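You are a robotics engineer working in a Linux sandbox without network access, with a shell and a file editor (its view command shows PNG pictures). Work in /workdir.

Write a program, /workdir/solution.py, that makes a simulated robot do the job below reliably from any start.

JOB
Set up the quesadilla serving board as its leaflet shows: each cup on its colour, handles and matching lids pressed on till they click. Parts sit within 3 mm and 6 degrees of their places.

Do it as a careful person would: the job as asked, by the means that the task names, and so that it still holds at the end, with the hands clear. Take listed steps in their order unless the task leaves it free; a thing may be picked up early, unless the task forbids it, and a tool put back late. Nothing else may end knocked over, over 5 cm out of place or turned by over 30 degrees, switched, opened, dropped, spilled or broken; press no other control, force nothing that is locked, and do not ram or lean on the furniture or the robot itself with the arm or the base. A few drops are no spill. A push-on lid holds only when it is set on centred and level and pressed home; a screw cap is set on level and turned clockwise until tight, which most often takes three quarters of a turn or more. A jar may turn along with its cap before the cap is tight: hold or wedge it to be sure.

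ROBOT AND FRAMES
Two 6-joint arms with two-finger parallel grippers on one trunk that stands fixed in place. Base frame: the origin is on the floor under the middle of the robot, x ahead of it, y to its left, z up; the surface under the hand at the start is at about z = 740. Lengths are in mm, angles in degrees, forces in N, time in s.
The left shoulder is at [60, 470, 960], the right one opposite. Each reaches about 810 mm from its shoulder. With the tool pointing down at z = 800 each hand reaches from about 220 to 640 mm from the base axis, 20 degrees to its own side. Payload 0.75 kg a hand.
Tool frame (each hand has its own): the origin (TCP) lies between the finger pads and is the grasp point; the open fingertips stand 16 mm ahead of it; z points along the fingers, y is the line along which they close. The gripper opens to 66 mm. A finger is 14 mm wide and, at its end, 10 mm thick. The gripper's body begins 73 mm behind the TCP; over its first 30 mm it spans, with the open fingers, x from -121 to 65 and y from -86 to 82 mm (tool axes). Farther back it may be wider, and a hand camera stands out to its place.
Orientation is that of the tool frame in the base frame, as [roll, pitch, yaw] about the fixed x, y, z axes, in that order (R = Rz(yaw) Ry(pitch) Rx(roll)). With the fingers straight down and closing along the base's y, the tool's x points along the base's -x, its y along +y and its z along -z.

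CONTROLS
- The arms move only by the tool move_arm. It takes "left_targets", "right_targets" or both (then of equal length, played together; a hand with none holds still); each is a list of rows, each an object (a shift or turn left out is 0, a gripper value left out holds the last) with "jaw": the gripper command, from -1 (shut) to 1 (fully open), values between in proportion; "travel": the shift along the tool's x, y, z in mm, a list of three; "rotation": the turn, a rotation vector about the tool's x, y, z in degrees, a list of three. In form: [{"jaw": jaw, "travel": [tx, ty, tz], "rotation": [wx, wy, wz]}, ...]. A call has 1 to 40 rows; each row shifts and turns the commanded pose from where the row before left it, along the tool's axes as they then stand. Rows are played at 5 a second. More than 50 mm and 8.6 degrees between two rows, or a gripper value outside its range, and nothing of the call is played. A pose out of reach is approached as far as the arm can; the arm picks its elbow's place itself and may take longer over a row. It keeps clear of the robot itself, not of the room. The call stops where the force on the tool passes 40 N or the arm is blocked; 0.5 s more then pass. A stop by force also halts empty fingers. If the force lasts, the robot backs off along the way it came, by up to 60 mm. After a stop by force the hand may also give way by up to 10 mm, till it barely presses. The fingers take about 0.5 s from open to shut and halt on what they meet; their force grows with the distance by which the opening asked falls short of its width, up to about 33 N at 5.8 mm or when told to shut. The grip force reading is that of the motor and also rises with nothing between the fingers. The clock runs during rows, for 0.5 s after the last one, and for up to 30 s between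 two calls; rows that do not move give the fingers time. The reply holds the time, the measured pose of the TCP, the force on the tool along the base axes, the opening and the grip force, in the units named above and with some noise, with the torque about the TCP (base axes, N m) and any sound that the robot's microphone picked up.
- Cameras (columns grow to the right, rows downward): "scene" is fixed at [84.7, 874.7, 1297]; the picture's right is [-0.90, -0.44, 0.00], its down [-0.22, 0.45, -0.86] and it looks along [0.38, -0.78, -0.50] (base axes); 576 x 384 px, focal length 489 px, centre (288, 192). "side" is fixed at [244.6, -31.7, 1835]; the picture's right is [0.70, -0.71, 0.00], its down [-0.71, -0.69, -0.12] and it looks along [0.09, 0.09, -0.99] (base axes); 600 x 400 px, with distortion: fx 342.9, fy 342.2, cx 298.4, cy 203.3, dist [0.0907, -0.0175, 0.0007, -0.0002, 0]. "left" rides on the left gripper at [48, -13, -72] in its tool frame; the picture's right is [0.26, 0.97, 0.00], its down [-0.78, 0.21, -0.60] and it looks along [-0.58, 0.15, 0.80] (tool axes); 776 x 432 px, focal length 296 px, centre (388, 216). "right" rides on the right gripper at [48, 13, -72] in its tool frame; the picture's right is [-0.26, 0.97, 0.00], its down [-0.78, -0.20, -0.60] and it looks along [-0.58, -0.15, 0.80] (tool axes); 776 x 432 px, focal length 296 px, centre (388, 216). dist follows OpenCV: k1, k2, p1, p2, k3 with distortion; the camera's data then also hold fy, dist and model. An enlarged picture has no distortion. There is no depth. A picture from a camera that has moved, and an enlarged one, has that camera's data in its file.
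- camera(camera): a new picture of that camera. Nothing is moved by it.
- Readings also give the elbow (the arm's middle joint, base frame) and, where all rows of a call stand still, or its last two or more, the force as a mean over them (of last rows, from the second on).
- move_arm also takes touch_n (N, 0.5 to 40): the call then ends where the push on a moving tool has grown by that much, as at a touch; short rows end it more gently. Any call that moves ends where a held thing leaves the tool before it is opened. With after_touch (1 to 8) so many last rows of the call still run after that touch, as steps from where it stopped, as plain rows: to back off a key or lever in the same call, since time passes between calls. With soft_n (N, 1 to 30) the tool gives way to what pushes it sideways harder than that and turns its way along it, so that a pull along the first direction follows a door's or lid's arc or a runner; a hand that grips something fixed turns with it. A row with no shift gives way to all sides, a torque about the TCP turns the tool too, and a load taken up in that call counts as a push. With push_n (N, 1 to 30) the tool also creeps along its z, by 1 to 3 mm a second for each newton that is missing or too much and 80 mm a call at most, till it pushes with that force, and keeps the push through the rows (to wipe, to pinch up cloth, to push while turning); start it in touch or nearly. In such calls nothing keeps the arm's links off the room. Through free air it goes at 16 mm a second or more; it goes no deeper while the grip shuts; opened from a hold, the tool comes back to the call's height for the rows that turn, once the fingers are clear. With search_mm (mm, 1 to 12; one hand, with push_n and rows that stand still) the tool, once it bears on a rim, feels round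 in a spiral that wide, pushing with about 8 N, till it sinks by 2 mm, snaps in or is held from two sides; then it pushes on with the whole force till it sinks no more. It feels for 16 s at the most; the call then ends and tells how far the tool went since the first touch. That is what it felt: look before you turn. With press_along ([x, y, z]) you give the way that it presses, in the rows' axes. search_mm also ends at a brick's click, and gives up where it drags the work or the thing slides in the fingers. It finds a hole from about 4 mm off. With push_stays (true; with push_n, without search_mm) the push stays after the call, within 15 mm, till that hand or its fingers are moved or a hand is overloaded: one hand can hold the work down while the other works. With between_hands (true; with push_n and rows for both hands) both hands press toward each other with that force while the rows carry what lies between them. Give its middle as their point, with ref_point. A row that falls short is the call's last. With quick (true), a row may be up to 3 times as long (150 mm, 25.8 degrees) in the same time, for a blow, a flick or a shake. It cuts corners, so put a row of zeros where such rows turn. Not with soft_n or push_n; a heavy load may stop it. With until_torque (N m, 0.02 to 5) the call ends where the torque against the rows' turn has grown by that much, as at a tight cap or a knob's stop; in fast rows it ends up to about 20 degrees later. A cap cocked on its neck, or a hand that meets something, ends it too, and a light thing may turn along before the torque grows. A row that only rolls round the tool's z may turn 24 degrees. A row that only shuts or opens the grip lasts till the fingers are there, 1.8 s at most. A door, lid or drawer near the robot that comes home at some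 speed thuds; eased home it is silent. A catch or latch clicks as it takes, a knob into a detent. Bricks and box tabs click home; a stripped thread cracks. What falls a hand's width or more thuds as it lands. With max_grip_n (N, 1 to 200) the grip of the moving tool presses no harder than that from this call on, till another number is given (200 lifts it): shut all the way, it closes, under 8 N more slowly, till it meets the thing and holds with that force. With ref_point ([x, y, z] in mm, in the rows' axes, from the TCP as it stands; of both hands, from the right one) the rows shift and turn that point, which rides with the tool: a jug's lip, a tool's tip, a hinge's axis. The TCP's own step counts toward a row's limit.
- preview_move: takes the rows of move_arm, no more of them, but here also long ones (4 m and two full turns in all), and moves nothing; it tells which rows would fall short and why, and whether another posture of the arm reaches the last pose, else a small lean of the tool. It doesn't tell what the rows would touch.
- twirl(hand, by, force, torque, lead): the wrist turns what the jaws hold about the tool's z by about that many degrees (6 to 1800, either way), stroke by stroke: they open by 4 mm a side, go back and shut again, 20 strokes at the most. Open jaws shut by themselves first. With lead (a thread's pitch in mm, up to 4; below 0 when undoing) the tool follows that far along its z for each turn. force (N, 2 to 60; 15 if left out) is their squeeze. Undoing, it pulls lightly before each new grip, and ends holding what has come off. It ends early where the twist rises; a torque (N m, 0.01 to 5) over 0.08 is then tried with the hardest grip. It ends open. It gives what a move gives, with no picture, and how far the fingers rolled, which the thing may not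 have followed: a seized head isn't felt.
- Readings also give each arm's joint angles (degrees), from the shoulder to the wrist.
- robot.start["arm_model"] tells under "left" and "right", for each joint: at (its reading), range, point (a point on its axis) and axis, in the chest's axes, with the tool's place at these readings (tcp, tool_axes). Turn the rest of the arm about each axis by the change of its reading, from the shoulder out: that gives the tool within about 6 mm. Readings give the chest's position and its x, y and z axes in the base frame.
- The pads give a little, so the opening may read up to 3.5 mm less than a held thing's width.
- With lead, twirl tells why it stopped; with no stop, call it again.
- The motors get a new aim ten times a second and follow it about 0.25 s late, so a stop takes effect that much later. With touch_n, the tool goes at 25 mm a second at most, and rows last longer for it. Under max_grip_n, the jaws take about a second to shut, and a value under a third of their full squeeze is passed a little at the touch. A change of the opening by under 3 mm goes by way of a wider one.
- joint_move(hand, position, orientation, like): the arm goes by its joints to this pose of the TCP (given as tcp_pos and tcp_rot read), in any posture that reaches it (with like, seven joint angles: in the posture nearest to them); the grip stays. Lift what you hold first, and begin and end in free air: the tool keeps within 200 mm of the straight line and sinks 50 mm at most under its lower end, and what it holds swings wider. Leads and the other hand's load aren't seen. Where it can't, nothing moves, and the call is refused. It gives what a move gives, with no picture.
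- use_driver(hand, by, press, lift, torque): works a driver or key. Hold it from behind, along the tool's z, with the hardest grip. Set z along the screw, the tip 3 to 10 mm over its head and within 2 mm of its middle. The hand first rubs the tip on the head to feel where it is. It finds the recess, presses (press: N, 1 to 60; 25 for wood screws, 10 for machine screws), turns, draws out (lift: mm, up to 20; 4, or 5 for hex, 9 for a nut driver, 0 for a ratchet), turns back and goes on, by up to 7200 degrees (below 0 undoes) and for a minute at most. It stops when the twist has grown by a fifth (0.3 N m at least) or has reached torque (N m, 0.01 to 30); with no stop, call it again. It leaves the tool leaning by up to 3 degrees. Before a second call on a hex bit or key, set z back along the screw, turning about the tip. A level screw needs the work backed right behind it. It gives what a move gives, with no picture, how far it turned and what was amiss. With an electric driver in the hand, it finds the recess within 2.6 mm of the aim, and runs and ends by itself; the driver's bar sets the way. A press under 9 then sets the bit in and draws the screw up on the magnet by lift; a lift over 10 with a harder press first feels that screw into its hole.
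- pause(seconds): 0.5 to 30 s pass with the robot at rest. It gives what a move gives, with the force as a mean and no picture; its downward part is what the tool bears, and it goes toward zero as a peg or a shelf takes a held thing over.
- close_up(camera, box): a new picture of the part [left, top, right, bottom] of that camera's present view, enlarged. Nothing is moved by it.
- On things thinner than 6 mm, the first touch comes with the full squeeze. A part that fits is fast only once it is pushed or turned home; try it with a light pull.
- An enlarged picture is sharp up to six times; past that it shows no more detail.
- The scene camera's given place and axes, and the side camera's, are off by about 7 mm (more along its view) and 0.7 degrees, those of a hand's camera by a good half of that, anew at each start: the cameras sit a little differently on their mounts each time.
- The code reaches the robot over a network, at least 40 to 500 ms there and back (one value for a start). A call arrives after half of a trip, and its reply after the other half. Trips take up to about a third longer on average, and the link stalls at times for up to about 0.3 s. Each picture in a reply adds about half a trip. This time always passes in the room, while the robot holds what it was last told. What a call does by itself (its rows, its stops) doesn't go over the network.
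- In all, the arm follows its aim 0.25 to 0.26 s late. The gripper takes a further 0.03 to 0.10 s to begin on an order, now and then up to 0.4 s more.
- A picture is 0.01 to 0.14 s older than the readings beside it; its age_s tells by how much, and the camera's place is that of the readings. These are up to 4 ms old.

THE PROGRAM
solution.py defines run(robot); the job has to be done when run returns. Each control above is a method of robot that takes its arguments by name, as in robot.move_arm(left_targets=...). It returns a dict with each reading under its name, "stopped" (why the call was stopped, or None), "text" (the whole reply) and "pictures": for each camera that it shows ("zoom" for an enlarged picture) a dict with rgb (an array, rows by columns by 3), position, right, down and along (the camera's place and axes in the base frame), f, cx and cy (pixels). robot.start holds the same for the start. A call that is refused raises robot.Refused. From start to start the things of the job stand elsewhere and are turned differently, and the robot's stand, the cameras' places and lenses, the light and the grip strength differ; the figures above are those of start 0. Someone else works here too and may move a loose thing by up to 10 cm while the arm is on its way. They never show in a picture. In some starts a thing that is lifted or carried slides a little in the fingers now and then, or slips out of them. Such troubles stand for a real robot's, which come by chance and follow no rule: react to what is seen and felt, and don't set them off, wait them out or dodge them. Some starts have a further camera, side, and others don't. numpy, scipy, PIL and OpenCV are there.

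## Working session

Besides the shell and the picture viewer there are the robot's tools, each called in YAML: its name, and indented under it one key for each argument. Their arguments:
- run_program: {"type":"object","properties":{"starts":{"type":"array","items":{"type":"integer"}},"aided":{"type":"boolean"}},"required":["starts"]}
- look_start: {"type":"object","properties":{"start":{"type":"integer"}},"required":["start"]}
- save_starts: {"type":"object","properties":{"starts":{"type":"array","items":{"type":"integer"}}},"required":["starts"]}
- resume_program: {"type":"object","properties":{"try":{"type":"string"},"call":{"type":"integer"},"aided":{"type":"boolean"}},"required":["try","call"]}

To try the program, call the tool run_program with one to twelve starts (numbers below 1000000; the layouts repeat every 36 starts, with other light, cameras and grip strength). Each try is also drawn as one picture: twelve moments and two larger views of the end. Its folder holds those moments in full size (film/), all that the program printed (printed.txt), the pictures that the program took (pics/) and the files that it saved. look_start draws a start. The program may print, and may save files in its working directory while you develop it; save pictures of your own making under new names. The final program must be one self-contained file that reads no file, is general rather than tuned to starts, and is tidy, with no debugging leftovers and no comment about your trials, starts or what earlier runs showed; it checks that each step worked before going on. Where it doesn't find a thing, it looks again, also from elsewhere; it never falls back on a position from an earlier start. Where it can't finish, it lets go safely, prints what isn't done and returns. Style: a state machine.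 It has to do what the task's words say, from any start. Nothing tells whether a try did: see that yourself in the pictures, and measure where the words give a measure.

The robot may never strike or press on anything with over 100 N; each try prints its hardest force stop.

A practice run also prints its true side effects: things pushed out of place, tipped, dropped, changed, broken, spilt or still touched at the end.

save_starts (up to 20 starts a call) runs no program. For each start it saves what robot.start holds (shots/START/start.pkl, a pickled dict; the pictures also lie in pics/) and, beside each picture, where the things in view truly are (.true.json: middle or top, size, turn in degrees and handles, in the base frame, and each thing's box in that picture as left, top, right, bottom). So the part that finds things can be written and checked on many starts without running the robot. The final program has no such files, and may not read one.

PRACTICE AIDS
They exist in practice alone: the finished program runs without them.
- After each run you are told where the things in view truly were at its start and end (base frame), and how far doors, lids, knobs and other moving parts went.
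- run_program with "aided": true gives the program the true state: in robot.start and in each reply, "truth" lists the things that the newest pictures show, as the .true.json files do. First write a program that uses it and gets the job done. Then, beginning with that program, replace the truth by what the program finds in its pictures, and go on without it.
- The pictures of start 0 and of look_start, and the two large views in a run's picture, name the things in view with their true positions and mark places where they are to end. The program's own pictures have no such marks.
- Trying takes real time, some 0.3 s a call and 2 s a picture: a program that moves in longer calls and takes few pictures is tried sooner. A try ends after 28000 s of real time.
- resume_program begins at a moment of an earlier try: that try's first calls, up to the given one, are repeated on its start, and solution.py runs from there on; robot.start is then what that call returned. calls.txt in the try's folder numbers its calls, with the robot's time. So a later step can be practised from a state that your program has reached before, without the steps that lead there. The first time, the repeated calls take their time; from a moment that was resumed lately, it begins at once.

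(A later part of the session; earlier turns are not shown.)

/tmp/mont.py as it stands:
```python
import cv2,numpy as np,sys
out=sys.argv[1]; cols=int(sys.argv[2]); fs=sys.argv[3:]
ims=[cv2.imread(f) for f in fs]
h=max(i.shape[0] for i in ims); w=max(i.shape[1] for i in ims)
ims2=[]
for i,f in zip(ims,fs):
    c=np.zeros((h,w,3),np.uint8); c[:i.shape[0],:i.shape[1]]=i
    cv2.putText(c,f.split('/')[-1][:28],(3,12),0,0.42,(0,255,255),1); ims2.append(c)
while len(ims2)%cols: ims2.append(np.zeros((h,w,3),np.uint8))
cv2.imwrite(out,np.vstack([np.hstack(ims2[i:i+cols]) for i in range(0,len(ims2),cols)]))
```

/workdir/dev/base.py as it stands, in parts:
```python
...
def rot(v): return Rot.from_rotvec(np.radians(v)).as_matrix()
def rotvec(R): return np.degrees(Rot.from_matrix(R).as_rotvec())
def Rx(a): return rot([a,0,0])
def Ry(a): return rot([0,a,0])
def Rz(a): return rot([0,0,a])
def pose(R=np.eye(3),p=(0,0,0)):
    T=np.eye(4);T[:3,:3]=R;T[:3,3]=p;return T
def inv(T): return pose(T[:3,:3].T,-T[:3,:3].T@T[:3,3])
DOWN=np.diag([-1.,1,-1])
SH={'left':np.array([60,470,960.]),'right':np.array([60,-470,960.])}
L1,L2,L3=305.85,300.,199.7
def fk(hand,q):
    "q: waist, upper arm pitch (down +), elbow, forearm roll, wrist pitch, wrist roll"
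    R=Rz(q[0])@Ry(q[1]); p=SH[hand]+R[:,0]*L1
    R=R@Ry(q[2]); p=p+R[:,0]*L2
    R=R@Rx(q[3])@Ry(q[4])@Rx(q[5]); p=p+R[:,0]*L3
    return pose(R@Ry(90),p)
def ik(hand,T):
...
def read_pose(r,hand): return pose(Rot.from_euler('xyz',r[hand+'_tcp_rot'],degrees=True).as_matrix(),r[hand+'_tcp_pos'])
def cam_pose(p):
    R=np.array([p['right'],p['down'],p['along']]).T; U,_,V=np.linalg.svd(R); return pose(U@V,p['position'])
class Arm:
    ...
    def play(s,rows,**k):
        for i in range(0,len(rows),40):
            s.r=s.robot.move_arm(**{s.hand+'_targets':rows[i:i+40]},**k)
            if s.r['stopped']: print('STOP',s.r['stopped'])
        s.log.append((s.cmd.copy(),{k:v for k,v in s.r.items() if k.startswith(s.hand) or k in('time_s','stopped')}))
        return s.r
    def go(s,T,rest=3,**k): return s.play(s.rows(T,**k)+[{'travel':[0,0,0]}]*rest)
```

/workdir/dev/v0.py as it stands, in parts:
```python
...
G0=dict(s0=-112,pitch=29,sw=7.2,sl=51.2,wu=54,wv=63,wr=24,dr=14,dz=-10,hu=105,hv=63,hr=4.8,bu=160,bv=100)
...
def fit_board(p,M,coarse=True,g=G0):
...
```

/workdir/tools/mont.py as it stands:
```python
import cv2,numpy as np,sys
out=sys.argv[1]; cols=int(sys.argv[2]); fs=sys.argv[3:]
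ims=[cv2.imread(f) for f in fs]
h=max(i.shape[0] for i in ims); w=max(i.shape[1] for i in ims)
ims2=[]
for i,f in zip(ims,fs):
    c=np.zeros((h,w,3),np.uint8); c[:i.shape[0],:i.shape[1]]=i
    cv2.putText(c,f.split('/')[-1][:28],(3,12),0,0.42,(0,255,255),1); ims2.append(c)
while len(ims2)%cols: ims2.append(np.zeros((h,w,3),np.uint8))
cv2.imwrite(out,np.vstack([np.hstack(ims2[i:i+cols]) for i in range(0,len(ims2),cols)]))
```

```bash
cd /workdir; cat >> dev/v0.py <<'E'
def mount(h):
    s=1 if h=='left' else -1
    R=np.array([[.256*s,-.7757,-.5768],[.9667,.2054*s,.1528*s],[0,-.5966,.8024]]);U,_,V=np.linalg.svd(R)
    return pose(U@V,[48.2,-12.8*s,-72.6])
def chain(h,q):
    R=Rz(q[0]); ax=[R[:,2],R[:,1]]; p=SH[h]; pt=[p,p]; R=R@Ry(q[1]); p=p+R[:,0]*L1; ax.append(R[:,1]); pt.append(p)
    R=R@Ry(q[2]); p=p+R[:,0]*L2; ax.append(R[:,0]); pt.append(p); R=R@Rx(q[3]); ax.append(R[:,1]); pt.append(p); R=R@Ry(q[4]); ax.append(R[:,0]); pt.append(p)
    return np.array(ax),np.array(pt)
def grav(h,q):
    ax,pt=chain(h,q); T=fk(h,q)
    ms=[(0.8,(pt[1]+pt[2])/2,1),(0.7,(pt[2]+pt[3])/2,2),(0.7,(T@[-10,0,-120,1])[:3],5)]
    return np.array([sum(m*np.cross(c-pt[j],[0,0,-9.81e-3])@ax[j] for m,c,k in ms if k>=j) for j in range(6)])
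def jacq(h,q):
    ax,pt=chain(h,q); p=fk(h,q)[:3,3]
    return np.vstack([np.cross(ax,p-pt).T*np.pi/180,ax.T])
E
cat > /tmp/c.py <<'E'
import sys,time; sys.path.insert(0,'dev')
import v0
from v0 import *
np.set_printoptions(suppress=True,precision=2,linewidth=200)
for run in ('005_start4','005_start6','005_start14'):
  D=pickle.load(open(f'/tmp/{run}.pkl','rb')); B=pose(Rz(D['B']['yaw']),D['B']['centre'][:2]+[764])
  if 'ref' not in D:
    for d in D['data']: d['M'],d['info']=fit_board(d['pic'],d['M'],False,{**G0,'dz':-9.6})
    D['ref']=1; pickle.dump(D,open(f'/tmp/{run}.pkl','wb'))
  for h in SH:
    ds=[d for d in D['data'] if d['hand']==h]
    Q=np.array([ik(h,cam_pose(d['pic'])@inv(mount(h)))[0] for d in ds]); Tt=[B@inv(d['M'])@inv(mount(h)) for d in ds]
    G=np.array([grav(h,q) for q in Q]); Qc=np.array([ik(h,d['cmd'])[0] for d in ds]); dirn=np.sign(np.diff(np.vstack([Qc[:1]*0,Qc]),axis=0))
    def design(use,q,g,dd):
        T=fk(h,q); J=jacq(h,q); R=T[:3,:3]; Z=np.zeros((3,3)); c=[J,np.block([[R,Z],[Z,R]])]
        r=T[:3,3]-B[:3,3]; c.append(np.array([[1,0,0,0,0,0],[0,1,0,0,0,0],[-r[1]*np.pi/180,r[0]*np.pi/180,0,0,0,1]]).T)
        if 's' in use: c.append(J*g)
        if 'b' in use: c.append(J*dd)
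        if 'g' in use: c.append(J*np.tanh(g/.03))
        if 'l' in use: c.append(J*(q-Q.mean(0))/57)
        if 'h' in use: c+= [J*np.sin(np.radians(2*q)),J*np.cos(np.radians(2*q))]
        if 'w' in use: c.append(np.array([[0,0,1,0,0,0],[0,-r[2]/57.3,r[1]/57.3,1,0,0],[r[2]/57.3,0,-r[0]/57.3,0,1,0]]).T)
        if 't' in use:
            ax,pt=chain(h,q)
            for j in range(5):
                n=np.cross(ax[j],ax[j+1]); n=n/np.linalg.norm(n) if j!=1 else (pt[2]-pt[1])/L1
                c.append(np.r_[np.cross(n,T[:3,3]-pt[j+1])/57.3,n][:,None]); c.append(np.r_[n,0,0,0][:,None])
        return np.hstack(c)
    W=np.array([1,1,1,3,3,3.])
    for use in ('','s','b','g','l','h','w','t','sbgl','sbglwt'):
        A=np.vstack([design(use,*a)*W[:,None] for a in zip(Q,G,dirn)]); x=np.zeros(A.shape[1])
        q0=np.zeros(6); mt=np.eye(4)
        for it in range(3):
            A=np.vstack([design(use,q+q0,g,dd)*W[:,None] for q,g,dd in zip(Q,G,dirn)])
            y=np.concatenate([np.r_[T[:3,3]-F[:3,3],rotvec(T[:3,:3]@F[:3,:3].T)]*W for T,F in zip(Tt,[fk(h,q+q0)@mt for q in Q])])
            x=np.linalg.solve(A.T@A+.01*np.eye(A.shape[1]),A.T@y); q0=q0+x[:6]; mt=mt@pose(rot(x[9:12]),x[6:9])
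        e=(y-A@x).reshape(-1,6)/W
        print(run,h,use.ljust(7),'rms',e.std(0), (q0,mt[:3,3],rotvec(mt[:3,:3]),x[12:15]) if use=='' else x[15:] if len(use)==1 and use in 'sbgl' else '')
E
python3 /tmp/c.py | sed 's/array//g'
```

```text
005_start4 left         rms [0.38 0.43 0.33 0.12 0.11 0.05] (([-0.63, -0.01,  0.26,  0.19, -2.07,  1.55]), ([ 4.66, -2.12, -5.73]), ([-0.17, -0.12,  1.55]), ([-2.77,  2.83,  1.04]))
005_start4 left s       rms [0.39 0.41 0.32 0.12 0.1  0.05] [ 0.    0.01 -0.1  -0.08 -0.45 -0.28]
005_start4 left b       rms [0.36 0.41 0.33 0.13 0.11 0.05] [ 0.    0.01  0.01  0.01  0.05 -0.01]
005_start4 left g       rms [0.38 0.41 0.33 0.12 0.1  0.05] [ 0.    0.    0.03 -0.02 -0.04 -0.02]
005_start4 left l       rms [0.38 0.41 0.33 0.12 0.1  0.05] [-0.05  0.03  0.01  0.02  0.1   0.  ]
005_start4 left h       rms [0.37 0.4  0.34 0.13 0.1  0.05] 
005_start4 left w       rms [0.35 0.35 0.23 0.1  0.12 0.04] 
005_start4 left t       rms [0.31 0.31 0.34 0.1  0.1  0.04] 
005_start4 left sbgl    rms [0.37 0.38 0.32 0.12 0.1  0.05] 
005_start4 left sbglwt  rms [0.31 0.28 0.22 0.1  0.1  0.04] 
005_start4 right         rms [0.53 0.44 0.48 0.15 0.19 0.06] (([-0.36,  0.09, -0.27,  1.41, -0.3 , -0.57]), ([-0.12, -1.32, -1.06]), ([-0.11, -0.06, -0.57]), ([-1.38, -2.53,  0.25]))
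005_start4 right s       rms [0.52 0.45 0.47 0.14 0.17 0.06] [ 0.   -0.03 -0.03 -0.5   0.1  -2.21]
005_start4 right b       rms [0.52 0.46 0.49 0.14 0.18 0.06] [-0.   -0.    0.    0.02 -0.01 -0.  ]
005_start4 right g       rms [0.51 0.45 0.48 0.14 0.18 0.07] [ 0.    0.02 -0.04 -0.04 -0.78 -0.09]
005_start4 right l       rms [0.51 0.43 0.51 0.14 0.17 0.06] [ 0.06  0.08  0.19  0.17  0.02 -0.  ]
005_start4 right h       rms [0.48 0.4  0.48 0.15 0.17 0.05] 
005_start4 right w       rms [0.5  0.4  0.47 0.15 0.16 0.03] 
005_start4 right t       rms [0.43 0.48 0.46 0.15 0.17 0.04] 
005_start4 right sbgl    rms [0.49 0.42 0.5  0.15 0.16 0.05] 
005_start4 right sbglwt  rms [0.4  0.38 0.43 0.14 0.15 0.04] 
005_start6 left         rms [0.6  0.84 0.79 0.17 0.16 0.09] (([ 0.85, -0.01,  0.28, -1.53,  1.  ,  1.07]), ([ 0.07, -3.33, -0.47]), ([0.14, 0.07, 1.07]), ([ 1.59, -2.06,  0.12]))
005_start6 left s       rms [0.68 0.7  0.73 0.17 0.16 0.1 ] [ 0.    0.07 -0.59 -0.21 -0.55 -1.25]
005_start6 left b       rms [0.6  0.83 0.78 0.17 0.17 0.09] [-0.01  0.03  0.04  0.01 -0.   -0.01]
005_start6 left g       rms [0.63 0.79 0.78 0.17 0.16 0.1 ] [ 0.    0.    0.03 -0.06 -0.19 -0.07]
005_start6 left l       rms [0.67 0.75 0.73 0.17 0.16 0.11] [-0.32  0.32  0.29  0.15  0.27 -0.01]
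005_start6 left h       rms [0.67 0.74 0.7  0.17 0.16 0.1 ] 
005_start6 left w       rms [0.52 0.48 0.53 0.15 0.18 0.06] 
005_start6 left t       rms [0.43 0.45 0.76 0.15 0.17 0.06] 
005_start6 left sbgl    rms [0.68 0.67 0.7  0.17 0.15 0.12] 
005_start6 left sbglwt  rms [0.44 0.43 0.47 0.14 0.15 0.06] 
005_start6 right         rms [0.52 0.91 0.59 0.28 0.2  0.1 ] (([ 0.5 ,  0.2 , -0.35, -2.42,  1.44, -0.32]), ([-1.46, -3.2 ,  7.33]), ([-0.38,  0.22, -0.32]), ([1.29, 1.66, 0.77]))
005_start6 right s       rms [0.49 0.91 0.56 0.28 0.2  0.09] [ 0.   -0.03 -0.05  0.52  0.05 -1.62]
005_start6 right b       rms [0.5  0.93 0.59 0.27 0.2  0.1 ] [ 0.    0.    0.01 -0.04 -0.01 -0.  ]
005_start6 right g       rms [0.51 0.91 0.58 0.28 0.2  0.09] [ 0.    0.02 -0.04  0.06 -0.04 -0.07]
005_start6 right l       rms [0.49 0.91 0.57 0.28 0.19 0.09] [ 0.04 -0.04  0.07 -0.21 -0.   -0.  ]
005_start6 right h       rms [0.42 0.93 0.54 0.28 0.2  0.09] 
005_start6 right w       rms [0.47 0.87 0.55 0.28 0.2  0.1 ] 
005_start6 right t       rms [0.5  0.92 0.55 0.28 0.2  0.1 ] 
005_start6 right sbgl    rms [0.5  0.92 0.55 0.27 0.19 0.09] 
005_start6 right sbglwt  rms [0.4  0.87 0.46 0.27 0.18 0.1 ] 
005_start14 left         rms [0.32 0.25 0.25 0.08 0.13 0.04] (([ 0.01,  0.25, -0.32, -0.69, -1.01, -0.87]), ([-0.21,  0.53,  3.89]), ([-0.26,  0.26, -0.87]), ([-2.32,  3.15,  0.03]))
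005_start14 left s       rms [0.32 0.26 0.26 0.07 0.11 0.05] [ 0.   -0.01 -0.05 -0.35  0.2   1.16]
005_start14 left b       rms [0.32 0.24 0.27 0.07 0.12 0.04] [ 0.01  0.    0.02  0.02 -0.01  0.01]
005_start14 left g       rms [0.33 0.24 0.26 0.08 0.12 0.04] [ 0.    0.03 -0.04 -0.03  0.    0.04]
005_start14 left l       rms [0.32 0.25 0.26 0.06 0.11 0.04] [-0.06  0.06  0.18  0.17  0.08  0.02]
005_start14 left h       rms [0.32 0.24 0.26 0.06 0.11 0.04] 
005_start14 left w       rms [0.29 0.24 0.2  0.07 0.11 0.04] 
005_start14 left t       rms [0.28 0.24 0.24 0.07 0.12 0.04] 
005_start14 left sbgl    rms [0.31 0.24 0.26 0.06 0.11 0.03] 
005_start14 left sbglwt  rms [0.27 0.21 0.2  0.06 0.1  0.03] 
005_start14 right         rms [0.4  0.88 0.58 0.26 0.15 0.09] (([ 1.31,  0.07,  0.11, -1.04, -3.35, -0.22]), ([ 5.42,  0.67, -3.2 ]), ([ 0.19,  0.05, -0.22]), ([-2.42, -3.23, -1.49]))
005_start14 right s       rms [0.39 0.87 0.57 0.24 0.14 0.09] [ 0.    0.05  0.03  0.48 -0.52  0.03]
005_start14 right b       rms [0.36 0.86 0.59 0.26 0.15 0.09] [ 0.    0.03  0.   -0.03  0.02  0.01]
005_start14 right g       rms [0.4  0.88 0.59 0.26 0.15 0.09] [ 0.    0.01  0.01  0.02 -0.03  0.  ]
005_start14 right l       rms [0.38 0.85 0.55 0.25 0.14 0.09] [-0.05  0.37  0.21 -0.12  0.35  0.01]
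005_start14 right h       rms [0.37 0.85 0.52 0.24 0.15 0.09] 
005_start14 right w       rms [0.38 0.83 0.47 0.25 0.15 0.09] 
005_start14 right t       rms [0.31 0.83 0.55 0.26 0.14 0.09] 
005_start14 right sbgl    rms [0.37 0.84 0.52 0.24 0.14 0.1 ] 
005_start14 right sbglwt  rms [0.3  0.79 0.39 0.23 0.12 0.1 ] 
```

```bash
cd /workdir; cat > /tmp/c.py <<'E'
import sys,time; sys.path.insert(0,'dev')
from v0 import *
np.set_printoptions(suppress=True,precision=2,linewidth=200)
for run in ('005_start4','005_start6','005_start14'):
  D=pickle.load(open(f'/tmp/{run}.pkl','rb')); S=pickle.load(open(f'shots/{run[9:]}/start.pkl','rb'))
  for h in SH:
    ds=[d for d in D['data'] if d['hand']==h]; T0=read_pose(S,h)
    Q=np.array([ik(h,cam_pose(d['pic'])@inv(mount(h)))[0] for d in ds]); G=np.array([grav(h,q) for q in Q])
    Qr=np.array([ik(h,read_pose(d['r'],h))[0] for d in ds])
    F=np.array([jacq(h,q).T@np.r_[np.array(d['r'][h+'_contact_force'])*57.3e-3,d['r'][h+'_ft_torque']] for q,d in zip(Q,ds)])
    def f(x):
        X=T0@pose(rot(x[3:6]),x[:3])@inv(T0); Qc=np.array([ik(h,X@d['cmd'])[0] for d in ds]); dirn=np.tanh(np.diff(np.vstack([Qc[:1]*0,Qc]),axis=0)/2)
        return Qr-Qc,dirn
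    def res(x):
        e,dirn=f(x); return (e-x[6:12]*G-x[12:18]*dirn)[1:].ravel()
    r=least_squares(res,np.zeros(18),loss='soft_l1',f_scale=.2)
    print(run,h,S[h+'_tcp_rot'],'start',r.x[:6],'sag',r.x[6:12],'fr',r.x[12:],'rms',r.fun.reshape(-1,6).std(0))
    if run=='005_start4' and h=='left':
        e,dirn=f(r.x); print(np.c_[e,dirn,F,(Q-Qr)[:,:3]][:20])
E
python3 /tmp/c.py | sed 's/array//g'
```

```text
005_start4 left [179.7, -0.6, -180.0] start [ 0.64  0.22 -4.8   0.22 -0.84  0.11] sag [-8.53  0.19  0.03  0.2  -0.1   7.58] fr [-0.14 -1.   -0.28 -0.14 -0.05 -0.21] rms [0.12 0.28 0.31 0.22 0.22 0.24]
[[ 0.19  0.23  0.39 -0.22  0.37  0.43 -1.   -1.    1.    1.    1.   -1.    0.39  0.03  1.81 -0.18  1.28 -0.04 -0.01 -0.02  0.06]
 [-0.29 -0.01  0.12  0.22  0.18 -0.45  1.    0.95 -0.99 -1.    0.68  1.   -0.33 -0.68 -0.41 -0.08  0.06 -0.    0.04 -0.01  0.01]
 [-0.02  2.01 -0.24 -0.02  0.08 -0.07 -1.   -1.    1.    1.   -1.   -1.    0.25  0.24 -1.69  0.27 -0.71 -0.    0.03 -0.02 -0.  ]
 [-0.19  0.26  0.31  0.36  0.06 -0.18  1.    1.   -1.   -1.    1.   -1.   -0.54  0.51  1.92 -0.06  1.    0.07 -0.02  0.05 -0.09]
 [ 0.14  1.55 -0.1  -0.3  -0.01  0.2  -1.   -1.    1.    1.    0.9  -1.   -0.51  0.03 -1.62  0.23 -0.94  0.   -0.04 -0.04  0.05]
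 [-0.3   1.51 -0.19  0.45  0.32 -0.76  1.   -1.    1.   -1.   -1.    1.    0.02 -0.09 -2.06 -0.24 -0.99  0.04  0.01 -0.05  0.07]
 [ 0.17 -0.08  0.66 -0.14 -0.07  0.15 -1.    1.   -1.    1.    1.   -1.    0.43 -0.25  1.1  -0.02  0.86 -0.02 -0.07 -0.01 -0.01]
 [-0.11  1.44 -0.04 -0.08  0.   -0.07  1.   -1.    1.   -1.   -0.6   1.    0.38  0.14 -1.26  0.02 -0.75 -0.01  0.04 -0.02  0.04]
 [ 0.03  0.17  0.51  0.19 -0.16  0.04 -1.    0.99 -1.    0.33  1.   -1.    0.08 -0.24  0.88  0.22  0.76  0.08 -0.05  0.02  0.01]
 [ 0.14  0.14  0.18 -0.41  0.15  0.08 -0.26  1.   -1.    1.    1.    1.   -0.3   0.07  0.78 -0.18  0.62 -0.01 -0.03 -0.04  0.01]
 [ 0.12  0.25  0.39  0.04  0.19 -0.19 -1.    1.   -1.    0.08  1.   -1.    0.17  0.61  2.22 -0.02  1.51 -0.01 -0.04 -0.04  0.08]
 [-0.11  2.15 -0.24  0.03 -0.02 -0.24  1.   -1.    1.   -0.11 -1.    1.    0.11  0.13 -0.97  0.03 -0.85  0.01 -0.03 -0.1   0.13]
 [-0.2   1.26 -0.5   0.05  0.43 -0.33  0.88 -0.28 -0.99 -0.03  0.99  0.89 -0.36 -0.48 -1.39 -0.09 -0.69 -0.02  0.02 -0.06  0.04]
 [-0.04  1.82 -0.32 -0.05  0.04 -0.09 -1.   -1.    1.   -1.   -1.   -1.   -0.08 -0.11 -1.81 -0.19 -0.93  0.   -0.02 -0.05  0.01]
 [ 0.15  0.39  0.15 -0.13 -0.01 -0.22 -1.    1.   -1.    1.    1.    1.    0.56  0.9   2.34  0.2   1.39 -0.03 -0.01 -0.05  0.02]
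 [-0.23  2.08 -0.54  0.57  0.11 -0.79  1.   -1.    1.   -1.   -1.    1.    0.25  0.51 -1.26 -0.13 -0.76  0.02 -0.04 -0.04  0.02]
 [ 0.06  0.07  0.64 -0.05 -0.34  0.07 -1.    0.75 -1.    1.    1.   -1.    0.23  0.48  1.94  0.08  1.08  0.01  0.05 -0.06  0.05]
 [-0.12  1.68 -0.38 -0.09  0.1  -0.11  1.   -1.    1.    1.   -1.    1.   -0.15 -0.07 -1.83 -0.03 -0.92 -0.03 -0.05 -0.07  0.02]
 [ 0.39  0.14  0.71 -0.12 -0.44  0.47 -1.    1.   -1.    0.95  1.   -1.    0.12  0.35  2.19 -0.17  1.37 -0.01 -0.06 -0.07  0.08]
 [-0.15  2.27 -0.18  0.12 -0.11 -0.5   0.53 -0.89 -1.   -1.    1.    0.99 -0.48  0.43 -0.37 -0.12 -0.61  0.03 -0.04 -0.06  0.09]]
005_start4 right [-179.3, -0.5, -179.9] start [  0.15  -0.24 -14.1   -1.37  -1.18   0.01] sag [111.93   0.26   0.04   0.78   1.62   6.15] fr [-0.15 -1.17 -0.3  -0.23 -0.06 -0.25] rms [0.09 0.28 0.35 0.2  0.32 0.22]
005_start6 left [179.7, -0.5, -180.0] start [-0.78 -0.04 -7.3   0.51 -0.79  0.  ] sag [-20.98   0.19   0.09   0.25  -0.01   1.78] fr [-0.12 -1.14 -0.29 -0.12 -0.14 -0.18] rms [0.09 0.26 0.35 0.22 0.23 0.29]
005_start6 right [-179.5, -0.4, -179.9] start [ 0.6  -1.51 -8.35 -0.8  -0.74 -0.  ] sag [-16.01   0.24  -0.01   1.09   1.11   9.97] fr [-0.13 -1.02 -0.17 -0.2   0.01 -0.25] rms [0.1  0.24 0.29 0.16 0.28 0.23]
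005_start14 left [179.5, -0.3, 180.0] start [ 0.76  0.56 -5.88  0.79 -0.35  0.05] sag [55.99  0.18 -0.04  0.84  2.01  2.13] fr [-0.16 -1.06 -0.43 -0.13 -0.02 -0.3 ] rms [0.11 0.36 0.39 0.19 0.28 0.18]
005_start14 right [-179.5, -0.3, 180.0] start [ 0.64 -0.25 -8.71 -0.99 -0.71 -0.04] sag [-112.      0.2     0.04    0.74    1.05    9.79] fr [-0.14 -1.18 -0.37 -0.12 -0.08 -0.14] rms [0.12 0.27 0.33 0.21 0.33 0.24]
```

```bash
cd /workdir; cat > solution.py <<'E'
import sys; sys.path.insert(0,'/workdir/dev')
from base import *
np.set_printoptions(suppress=True,precision=2,linewidth=220)
def run(robot):
    h='left'; a=Arm(robot,h)
    p=[400,30,900]
    A=Arm(robot,'right'); A.go(pose(DOWN,[330,-430,1030]))
    r=robot.joint_move(hand=h,position=p,orientation=[180,0,180]); a.cmd=pose(DOWN,p); q0=ik(h,a.cmd)[0]; print(q0,ik(h,read_pose(r,h))[0]-q0)
    def to(q,rest=0):
        r=a.go(fk(h,q),rest); return ik(h,read_pose(r,h))[0]
    for j,big,st in ((0,1,.05),(1,2.5,.1),(2,1.5,.1),(4,1.5,.15),(3,1.5,.15),(5,1.5,.15)):
        for sg in (1,-1):
            q=q0.copy(); q[j]-=sg*big; to(q); q[j]=q0[j]; out=[]
            for k in range(9):
                m=to(q); out.append(m[j]-q[j]); q[j]+=sg*st
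            q[j]-=sg*st
            w=[]
            for k in range(2):
                r=robot.pause(seconds=2); w.append(ik(h,read_pose(r,h))[0][j]-q[j])
            print(j,sg,np.array(out),'wait',np.array(w),'others',m-q)
    print('descent')
    for rep in range(2):
        a.go(pose(DOWN,[400,30,930])); 
        for z in (880,860,850,845,840,838,836,834,832,830):
            T=pose(DOWN,[400,30,z]); r=a.go(T,rep*3); print(z,np.array(r['left_tcp_pos'])-T[:3,3],ik(h,read_pose(r,h))[0]-ik(h,T)[0],r['left_contact_force'])
E
```

```text
(no output)
```

run_program:
  starts: [6]

```text
start 6: the program ran to its end; ended at 212 s after 168 calls; force stops 0; side effects: none; picture: runs/006_start6/film.png
truly, at the start (base frame, mm): serving board middle [412.0, 18.0, 757.0], turned -92.0 degrees; divider middle [380.0, 356.0, 769.0], turned -89.0 degrees; divider middle [380.0, 326.0, 769.0], turned -89.0 degrees; divider middle [380.0, 296.0, 769.0], turned -89.0 degrees; divider middle [381.0, 266.0, 769.0], turned -89.0 degrees; divider middle [381.0, 236.0, 769.0], turned -89.0 degrees; dip spoon middle [300.0, 345.0, 786.0], turned -89.0 degrees; dip spoon middle [300.0, 295.0, 786.0], turned -89.0 degrees; dip spoon middle [301.0, 245.0, 786.0], turned -89.0 degrees; toasted quesadilla middle [648.0, 121.0, 766.0], turned -149.0 degrees; toasted quesadilla middle [645.0, 284.0, 770.0], turned -92.0 degrees; toasted quesadilla middle [491.0, 287.0, 766.0], turned 173.0 degrees; toasted quesadilla middle [563.0, -66.0, 766.0], turned 153.0 degrees; salsa cup middle [483.0, -227.0, 757.0], turned 77.0 degrees; sour cream cup middle [298.0, -335.0, 757.0], turned -52.0 degrees; guacamole cup middle [311.0, -206.0, 757.0], turned -152.0 degrees
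truly, at the end (base frame, mm): serving board middle [343.0, 23.0, 757.0], turned -92.0 degrees; divider middle [380.0, 356.0, 769.0], turned -89.0 degrees; divider middle [380.0, 326.0, 769.0], turned -89.0 degrees; divider middle [380.0, 296.0, 769.0], turned -89.0 degrees; divider middle [381.0, 266.0, 769.0], turned -89.0 degrees; divider middle [381.0, 236.0, 769.0], turned -89.0 degrees; dip spoon middle [300.0, 345.0, 786.0], turned -89.0 degrees; dip spoon middle [300.0, 295.0, 786.0], turned -89.0 degrees; dip spoon middle [301.0, 245.0, 786.0], turned -89.0 degrees; toasted quesadilla middle [648.0, 121.0, 766.0], turned -149.0 degrees; toasted quesadilla middle [645.0, 284.0, 770.0], turned -92.0 degrees; toasted quesadilla middle [491.0, 287.0, 766.0], turned 173.0 degrees; toasted quesadilla middle [563.0, -66.0, 766.0], turned 153.0 degrees; salsa cup middle [483.0, -227.0, 757.0], turned 77.0 degrees; sour cream cup middle [298.0, -335.0, 757.0], turned -52.0 degrees; guacamole cup middle [311.0, -206.0, 757.0], turned -152.0 degrees
3.22 -0.27  0.19  0.37  0.19]
2 1 [-0.12 -0.1   0.07  0.11  0.15  0.25 -0.14 -0.18 -0.14] wait [0.04 0.13] others [ 0.01  2.   -0.14  0.01  0.12  0.24]
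2 -1 [ 0.03  0.03  0.26 -0.02  0.29  0.14  0.36  0.39  0.45] wait [0.3  0.03] others [0.01 1.81 0.45 0.03 0.03 0.21]
4 1 [-0.23 -0.42 -0.08 -0.1  -0.18  0.29  0.21  0.06  0.11] wait [0.15 0.14] others [ 0.01  1.65  0.09 -0.02  0.11  0.25]
4 -1 [ 0.64  0.52  0.42  0.59 -0.16 -0.06  0.07  0.38 -0.08] wait [-0.31 -0.35] others [ 0.01  1.63  0.29 -0.01 -0.08  0.22]
3 1 [-0.17 -0.24 -0.39  0.12 -0.11 -0.2  -0.33 -0.48 -0.23] wait [-0.23 -0.23] others [ 0.03  1.48  0.05 -0.23  0.38 -0.06]
3 -1 [0.21 0.36 0.08 0.23 0.38 0.17 0.32 0.41 0.12] wait [0.06 0.14] others [ 0.02  1.52  0.27  0.12 -0.07  0.04]
5 1 [-0.09 -0.27 -0.08 -0.24 -0.39 -0.34 -0.5  -0.36 -0.42] wait [-0.4  -0.39] others [-0.02  1.48 -0.29  0.15  0.61 -0.42]
5 -1 [0.04 0.23 0.09 0.24 0.38 0.11 0.17 0.31 0.26] wait [0.28 0.31] others [-0.04  1.35  0.12  0.1   0.33  0.26]
descent
880 [-1.   1.4 -6.8] [-0.05  0.82 -0.22  0.15  0.42 -0.17] [2.6, -2.5, 1.4]
860 [-0.2  0.7 -2.5] [-0.02  0.45 -0.36  0.15  0.43 -0.15] [1.3, -2.0, 1.9]
850 [-0.4  0.6 -3.4] [-0.05  0.5  -0.28  0.15  0.3  -0.08] [1.3, -1.6, 2.2]
845 [-0.5  0.8 -2.9] [-0.04  0.41 -0.22  0.15  0.32 -0.08] [1.1, -2.3, 1.8]
840 [-0.3  0.2 -2.7] [-0.06  0.56 -0.54  0.15  0.5  -0.1 ] [0.8, -1.8, 2.5]
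838 [-0.2  0.6 -3.2] [-0.01  0.46 -0.25  0.09  0.23 -0.03] [1.1, -0.8, 2.3]
836 [ 0.   0.5 -3.2] [-0.03  0.46 -0.25  0.17  0.17 -0.07] [1.6, -1.7, 2.6]
834 [-0.2  0.4 -3. ] [-0.02  0.49 -0.35  0.09  0.3  -0.04] [1.3, -2.2, 2.3]
832 [-0.3  0.5 -1.8] [-0.02  0.37 -0.36  0.09  0.42 -0.05] [-0.2, -1.4, 2.0]
830 [-0.7  1.2 -3.2] [-0.03  0.34 -0.02  0.15  0.2  -0.07] [2.3, -1.1, 3.0]
880 [ -1.8   3.3 -15. ] [ 0.01  1.28  0.52  0.15 -0.14 -0.  ] [4.6, -6.0, 0.4]
860 [-0.8  2.1 -5.4] [0.03 0.47 0.16 0.11 0.16 0.01] [2.3, -2.6, 1.7]
850 [-0.8  1.7 -2.1] [ 0.01  0.05  0.32  0.09  0.07 -0.01] [1.1, -2.2, 2.1]
845 [-0.7  2.  -2.7] [ 0.04  0.05  0.44  0.09 -0.05  0.02] [0.9, -1.4, 1.2]
840 [-0.2  1.4 -2.8] [0.04 0.26 0.05 0.09 0.13 0.02] [0.3, -0.3, 2.0]
838 [-0.5  1.4 -2.7] [-0.01  0.28 -0.01  0.15  0.24 -0.04] [0.2, -0.5, 2.5]
836 [-0.5  1.6 -2.9] [0.03 0.19 0.21 0.09 0.04 0.01] [1.5, -1.1, 2.5]
834 [-0.3  1.7 -2. ] [0.05 0.14 0.13 0.09 0.17 0.03] [1.4, -0.8, 1.9]
832 [-1.   2.1 -4.1] [ 0.01  0.42  0.    0.12  0.37 -0.02] [-1.9, 3.3, 1.8]
830 [-0.7  1.7 -3.3] [ 0.    0.37 -0.06  0.13  0.34 -0.03] [0.4, -0.3, 2.3]
```

```bash
cd /workdir; cat runs/006*/printed.txt | head -14
```

```text
[-52.31 -32.77  37.71  -0.    85.06 -52.31] [ 0.21  0.14  1.05 -0.1  -0.35  0.42]
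0 1 [-0.14 -0.14 -0.08 -0.12 -0.13 -0.12 -0.13 -0.2  -0.13] wait [-0.09 -0.05] others [-0.13  1.03  0.12 -0.   -0.01  0.08]
0 -1 [0.2  0.22 0.21 0.22 0.2  0.24 0.23 0.3  0.22] wait [0.19 0.17] others [ 0.22  1.16  0.09 -0.1   0.09  0.13]
1 1 [0.65 0.48 0.38 0.34 0.31 0.68 0.7  0.63 0.55] wait [0.69 0.63] others [-0.02  0.55  0.06  0.03  0.09  0.18]
1 -1 [2.76 2.77 2.93 2.95 3.04 3.08 3.15 3.25 3.22] wait [3.12 2.95] others [-0.02  3.22 -0.27  0.19  0.37  0.19]
2 1 [-0.12 -0.1   0.07  0.11  0.15  0.25 -0.14 -0.18 -0.14] wait [0.04 0.13] others [ 0.01  2.   -0.14  0.01  0.12  0.24]
2 -1 [ 0.03  0.03  0.26 -0.02  0.29  0.14  0.36  0.39  0.45] wait [0.3  0.03] others [0.01 1.81 0.45 0.03 0.03 0.21]
4 1 [-0.23 -0.42 -0.08 -0.1  -0.18  0.29  0.21  0.06  0.11] wait [0.15 0.14] others [ 0.01  1.65  0.09 -0.02  0.11  0.25]
4 -1 [ 0.64  0.52  0.42  0.59 -0.16 -0.06  0.07  0.38 -0.08] wait [-0.31 -0.35] others [ 0.01  1.63  0.29 -0.01 -0.08  0.22]
3 1 [-0.17 -0.24 -0.39  0.12 -0.11 -0.2  -0.33 -0.48 -0.23] wait [-0.23 -0.23] others [ 0.03  1.48  0.05 -0.23  0.38 -0.06]
3 -1 [0.21 0.36 0.08 0.23 0.38 0.17 0.32 0.41 0.12] wait [0.06 0.14] others [ 0.02  1.52  0.27  0.12 -0.07  0.04]
5 1 [-0.09 -0.27 -0.08 -0.24 -0.39 -0.34 -0.5  -0.36 -0.42] wait [-0.4  -0.39] others [-0.02  1.48 -0.29  0.15  0.61 -0.42]
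5 -1 [0.04 0.23 0.09 0.24 0.38 0.11 0.17 0.31 0.26] wait [0.28 0.31] others [-0.04  1.35  0.12  0.1   0.33  0.26]
descent
```

```bash
cd /workdir
cat > solution.py <<'E'
import sys; sys.path.insert(0,'/workdir/dev')
from base import *
np.set_printoptions(suppress=True,precision=2,linewidth=220)
def run(robot):
    h='left'; a=Arm(robot,h); A=Arm(robot,'right'); A.go(pose(DOWN,[330,-430,1030])); out={}
    sc=robot.start['pictures']['scene']
    def proj(p,X):
        d=np.array(X)-p['position']; z=d@p['along']; return p['cx']+p['f']*d@p['right']/z, p['cy']+p['f']*d@p['down']/z
    def at(X,k):
        u,v=proj(sc,X); h,w=sc['rgb'].shape[:2]
        u=min(max(u,w/2/k),w-w/2/k); v=min(max(v,h/2/k),h-h/2/k)
        return robot.close_up(camera='scene',box=[int(b) for b in (u-w/2/k,v-h/2/k,u+w/2/k,v+h/2/k)])['pictures']['zoom']
    out['side']=[]
    P=[380,60,900]; d=np.array(P)-sc['position']; az=np.degrees(np.arctan2(d[1],d[0]))
    for yaw in (az,az+90):
        r=a.go(pose(Rz(yaw)@DOWN,P)); 
        out['side'].append((a.log[-1],at(np.array(P)+[0,0,90],1.7),at(np.array(P)+[0,0,25],5)))
    out['fing']=[]
    for arm,P in ((a,[380,100,850]),(A,[420,-330,830])):
        arm.go(pose(DOWN,P))
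        for jaw in (1,.5,0,-.5,-.8,-1):
            r=arm.play([{'jaw':jaw}]+[{}]*4)
            out['fing'].append((arm.hand,r[arm.hand+'_opening'],robot.camera(camera=arm.hand)['pictures'][arm.hand],robot.close_up(camera=arm.hand,box=[259,96,517,240])['pictures']['zoom']))
    a.go(pose(DOWN,[330,430,1030]))
    out['press']=[]
    for arm,h,P in ((A,'right',[350,-230,790]),(A,'right',[480,-60,790])):
        if P[1]==-60: P=[440,-30,810]
        arm.go(pose(DOWN,np.array(P)+[0,0,40]))
        r=robot.joint_move(hand=h,position=[P[0],P[1],P[2]],orientation=[180,0,180]); arm.cmd=pose(DOWN,P)
        for dz in (15,25,30,35,40,45,50,60,70,80,60,40,20,0):
            T=pose(DOWN,np.array(P)-[0,0,dz]); r=arm.go(T,2,mm=5); M=read_pose(r,h)
            print(dz,M[:3,3]-[P[0],P[1],0],rotvec(M[:3,:3]@DOWN.T),ik(h,M)[0]-ik(h,T)[0],r[h+'_mean force'],r[h+'_ft_torque'])
            out['press'].append(arm.log[-1])
            if r['stopped']: print(r['text']); break
        arm.go(pose(DOWN,np.array(P)+[0,0,60]))
    pickle.dump(out,open('out.pkl','wb'))
E
```

```text
(no output)
```

run_program:
  starts: [4]

```text
start 4: the program ran to its end; ended at 91 s after 66 calls; force stops 2, the hardest at 44 N; side effects: none; picture: runs/007_start4/film.png
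truly, at the start (base frame, mm): serving board middle [386.0, 115.0, 757.0], turned -92.0 degrees; divider middle [382.0, 452.0, 769.0], turned -97.0 degrees; divider middle [378.0, 423.0, 769.0], turned -97.0 degrees; divider middle [375.0, 393.0, 769.0], turned -97.0 degrees; divider middle [371.0, 363.0, 769.0], turned -97.0 degrees; divider middle [367.0, 333.0, 769.0], turned -97.0 degrees; dip spoon middle [302.0, 453.0, 786.0], turned -97.0 degrees; dip spoon middle [295.0, 403.0, 786.0], turned -97.0 degrees; dip spoon middle [289.0, 353.0, 786.0], turned -97.0 degrees; toasted quesadilla middle [523.0, 439.0, 770.0], turned -88.0 degrees; toasted quesadilla middle [696.0, 416.0, 766.0], turned 111.0 degrees; toasted quesadilla middle [531.0, 234.0, 766.0], turned 179.0 degrees; toasted quesadilla middle [656.0, 228.0, 766.0], turned -7.0 degrees; salsa cup middle [569.0, 66.0, 757.0], turned 132.0 degrees; sour cream cup middle [418.0, -124.0, 757.0], turned 50.0 degrees; guacamole cup middle [295.0, -120.0, 757.0], turned 125.0 degrees
truly, at the end (base frame, mm): serving board middle [386.0, 115.0, 757.0], turned -92.0 degrees; divider middle [382.0, 452.0, 769.0], turned -97.0 degrees; divider middle [378.0, 423.0, 769.0], turned -97.0 degrees; divider middle [375.0, 393.0, 769.0], turned -97.0 degrees; divider middle [371.0, 363.0, 769.0], turned -97.0 degrees; divider middle [367.0, 333.0, 769.0], turned -97.0 degrees; dip spoon middle [302.0, 453.0, 786.0], turned -97.0 degrees; dip spoon middle [295.0, 403.0, 786.0], turned -97.0 degrees; dip spoon middle [289.0, 353.0, 786.0], turned -97.0 degrees; toasted quesadilla middle [523.0, 439.0, 770.0], turned -88.0 degrees; toasted quesadilla middle [696.0, 416.0, 766.0], turned 111.0 degrees; toasted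 quesadilla middle [531.0, 234.0, 766.0], turned 179.0 degrees; toasted quesadilla middle [656.0, 228.0, 766.0], turned -7.0 degrees; salsa cup middle [569.0, 66.0, 757.0], turned 132.0 degrees; sour cream cup middle [418.0, -124.0, 757.0], turned 50.0 degrees; guacamole cup middle [295.0, -120.0, 757.0], turned 125.0 degrees
n about the tool's z of: [130.0, -210.0]
chest position: [-0.0, 0.0, 960.0]
chest axes: [[1.0, 0.0, 0.0], [0.0, 1.0, 0.0], [0.0, 0.0, 1.0]]
stops so far: 1, the hardest at 44 N
stopped in row 3 (right hand): the force on the tool passed its limit at 44 N (the readings are from after the stop); the commanded pose is now the measured one
15 [ -1.   -2.7 788.8] [-0.5  0.4 -0.1] [-0.09  0.34  0.55 -0.02 -0.24  0.01] [0.25, -0.08, 1.62] [-0.08, 0.0, 0.05]
25 [ -1.1  -2.5 779.8] [-0.6  0.5 -0.1] [-0.07  0.48  0.06 -0.01  0.24  0.03] [-1.59, -2.33, 3.45] [-0.17, 0.01, -0.01]
30 [ -0.9  -2.1 779.6] [-0.4  0.3 -0.1] [-0.06 -0.11  0.3  -0.04  0.31  0.05] [1.96, 2.42, 13.21] [-0.33, 0.1, -0.04]
35 [ -0.9  -2.  779.6] [-0.4  0.3 -0.1] [-0.05 -0.53  0.15 -0.04  0.87  0.06] [-1.28, -1.64, 16.8] [-0.38, 0.14, -0.07]
40 [ -0.7  -1.5 779.6] [-0.2  0.2 -0.3] [-0.05 -1.07  0.25  0.02  1.1   0.24] [-4.97, -5.05, 20.13] [-0.45, 0.16, -0.07]
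45 [  0.   -0.9 779.7] [-0.   0.  -0.5] [-0.06 -1.57  0.25 -0.    1.32  0.44] [-5.46, -6.2, 25.14] [-0.55, 0.23, -0.14]
50 [  0.1  -0.7 779.6] [ 0.1 -0.  -0.5] [-0.07 -2.07  0.27  0.07  1.72  0.41] [-8.51, -9.94, 28.69] [-0.6, 0.24, -0.15]
STOP stopped in row 4 (right hand): the force on the tool passed its limit at 44 N (the readings are from after the stop); the commanded pose is now the measured one
60 [  0.2   0.5 780. ] [ 0.3 -0.2 -0.6] [ 0.   -3.12  0.33  0.04  2.43  0.59] [-14.29, -14.95, 34.75] [0.12, -0.15, -0.03]
time_s: 88.8
left_tcp_pos: [332.3, 429.5, 1027.1]
left_tcp_rot: [-179.9, -0.6, -180.0]
left_contact_force: [-1.0, 0.0, -0.8]
left_mean force: [-1.01, 0.69, 0.06]
left_ft_torque: [0.03, 0.0, 0.01]
left_opening: 0.1
left_grip_force: 24.4
left_joint angles: [8.2, -15.0, 0.0, 112.3, 0.2, 83.3, 8.2]
left_elbow: [39.3, 471.8, 1264.7]
right_tcp_pos: [440.2, -29.5, 780.0]
right_tcp_rot: [179.7, 0.2, 179.4]
right_contact_force: [-4.0, -4.9, 2.5]
right_mean force: [-14.29, -14.95, 34.75]
right_ft_torque: [0.12, -0.15, -0.03]
right_opening: 3.7
right_grip_force: 0.2
right_joint angles: [49.2, 60.6, 0.0, 44.1, 0.1, 75.1, 49.7]
right_elbow: [252.6, -250.4, 1051.4]
right joints allow a turn about the tool's z of: [120.0, -220.0]
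chest position: [-0.0, -0.2, 959.8]
chest axes: [[1.0, 0.0001, 0.0001], [-0.0001, 1.0, 0.0], [-0.0001, 0.0, 1.0]]
stops so far: 2, the hardest at 44 N
stopped in row 4 (right hand): the force on the tool passed its limit at 44 N (the readings are from after the stop); the commanded pose is now the measured one
```

```bash
cd /workdir; d=$(ls -d runs/007*); cat $d/printed.txt | head -16;  python3 tools/mont.py /tmp/m.png 2 $(ls $d/pics/*zoom.png | head -4)
```

```text
15 [ -0.5  -1.3 774.9] [-0.2  0.2 -0.1] [-0.09 -0.01  0.06 -0.04  0.24  0.04] [1.91, 1.11, 2.47] [-0.11, 0.14, -0.01]
25 [ -1.   -1.3 764.1] [-0.3  0.3 -0.2] [-0.04  0.12  0.03 -0.06  0.27  0.21] [1.09, 0.53, 2.16] [-0.1, 0.2, -0.02]
30 [ -0.7  -1.4 759.3] [-0.2  0.2 -0.1] [-0.08  0.05  0.11 -0.04  0.12  0.05] [1.04, 0.35, 2.51] [-0.1, 0.14, -0.03]
35 [ -1.3  -1.9 755.8] [-0.4  0.3 -0.1] [-0.04 -0.18  0.13 -0.19  0.54  0.22] [-2.55, -2.71, 9.97] [-0.16, 0.12, -0.05]
40 [ -1.1  -1.9 755.7] [-0.4  0.2 -0.2] [-0.02 -0.95  0.18 -0.3   1.18  0.41] [-6.66, -6.21, 23.39] [-0.38, 0.13, -0.06]
STOP stopped in row 3 (right hand): the force on the tool passed its limit at 44 N (the readings are from after the stop); the commanded pose is now the measured one
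45 [ -0.6   0.4 756.2] [-0.2 -0.1 -0. ] [ 0.22 -1.74  0.08 -0.36  1.72  0.51] [-10.58, -9.1, 34.99] [0.1, -0.09, 0.02]
time_s: 70.6
left_tcp_pos: [332.0, 429.5, 1026.7]
left_tcp_rot: [-179.9, -0.6, -180.0]
left_contact_force: [-1.1, -0.6, -0.7]
left_mean force: [2.3, -1.06, -0.93]
left_ft_torque: [-0.01, -0.07, 0.0]
left_opening: 0.1
left_grip_force: 25.0
left_joint angles: [8.3, -15.1, 0.0, 112.4, 0.2, 83.2, 8.2]
```

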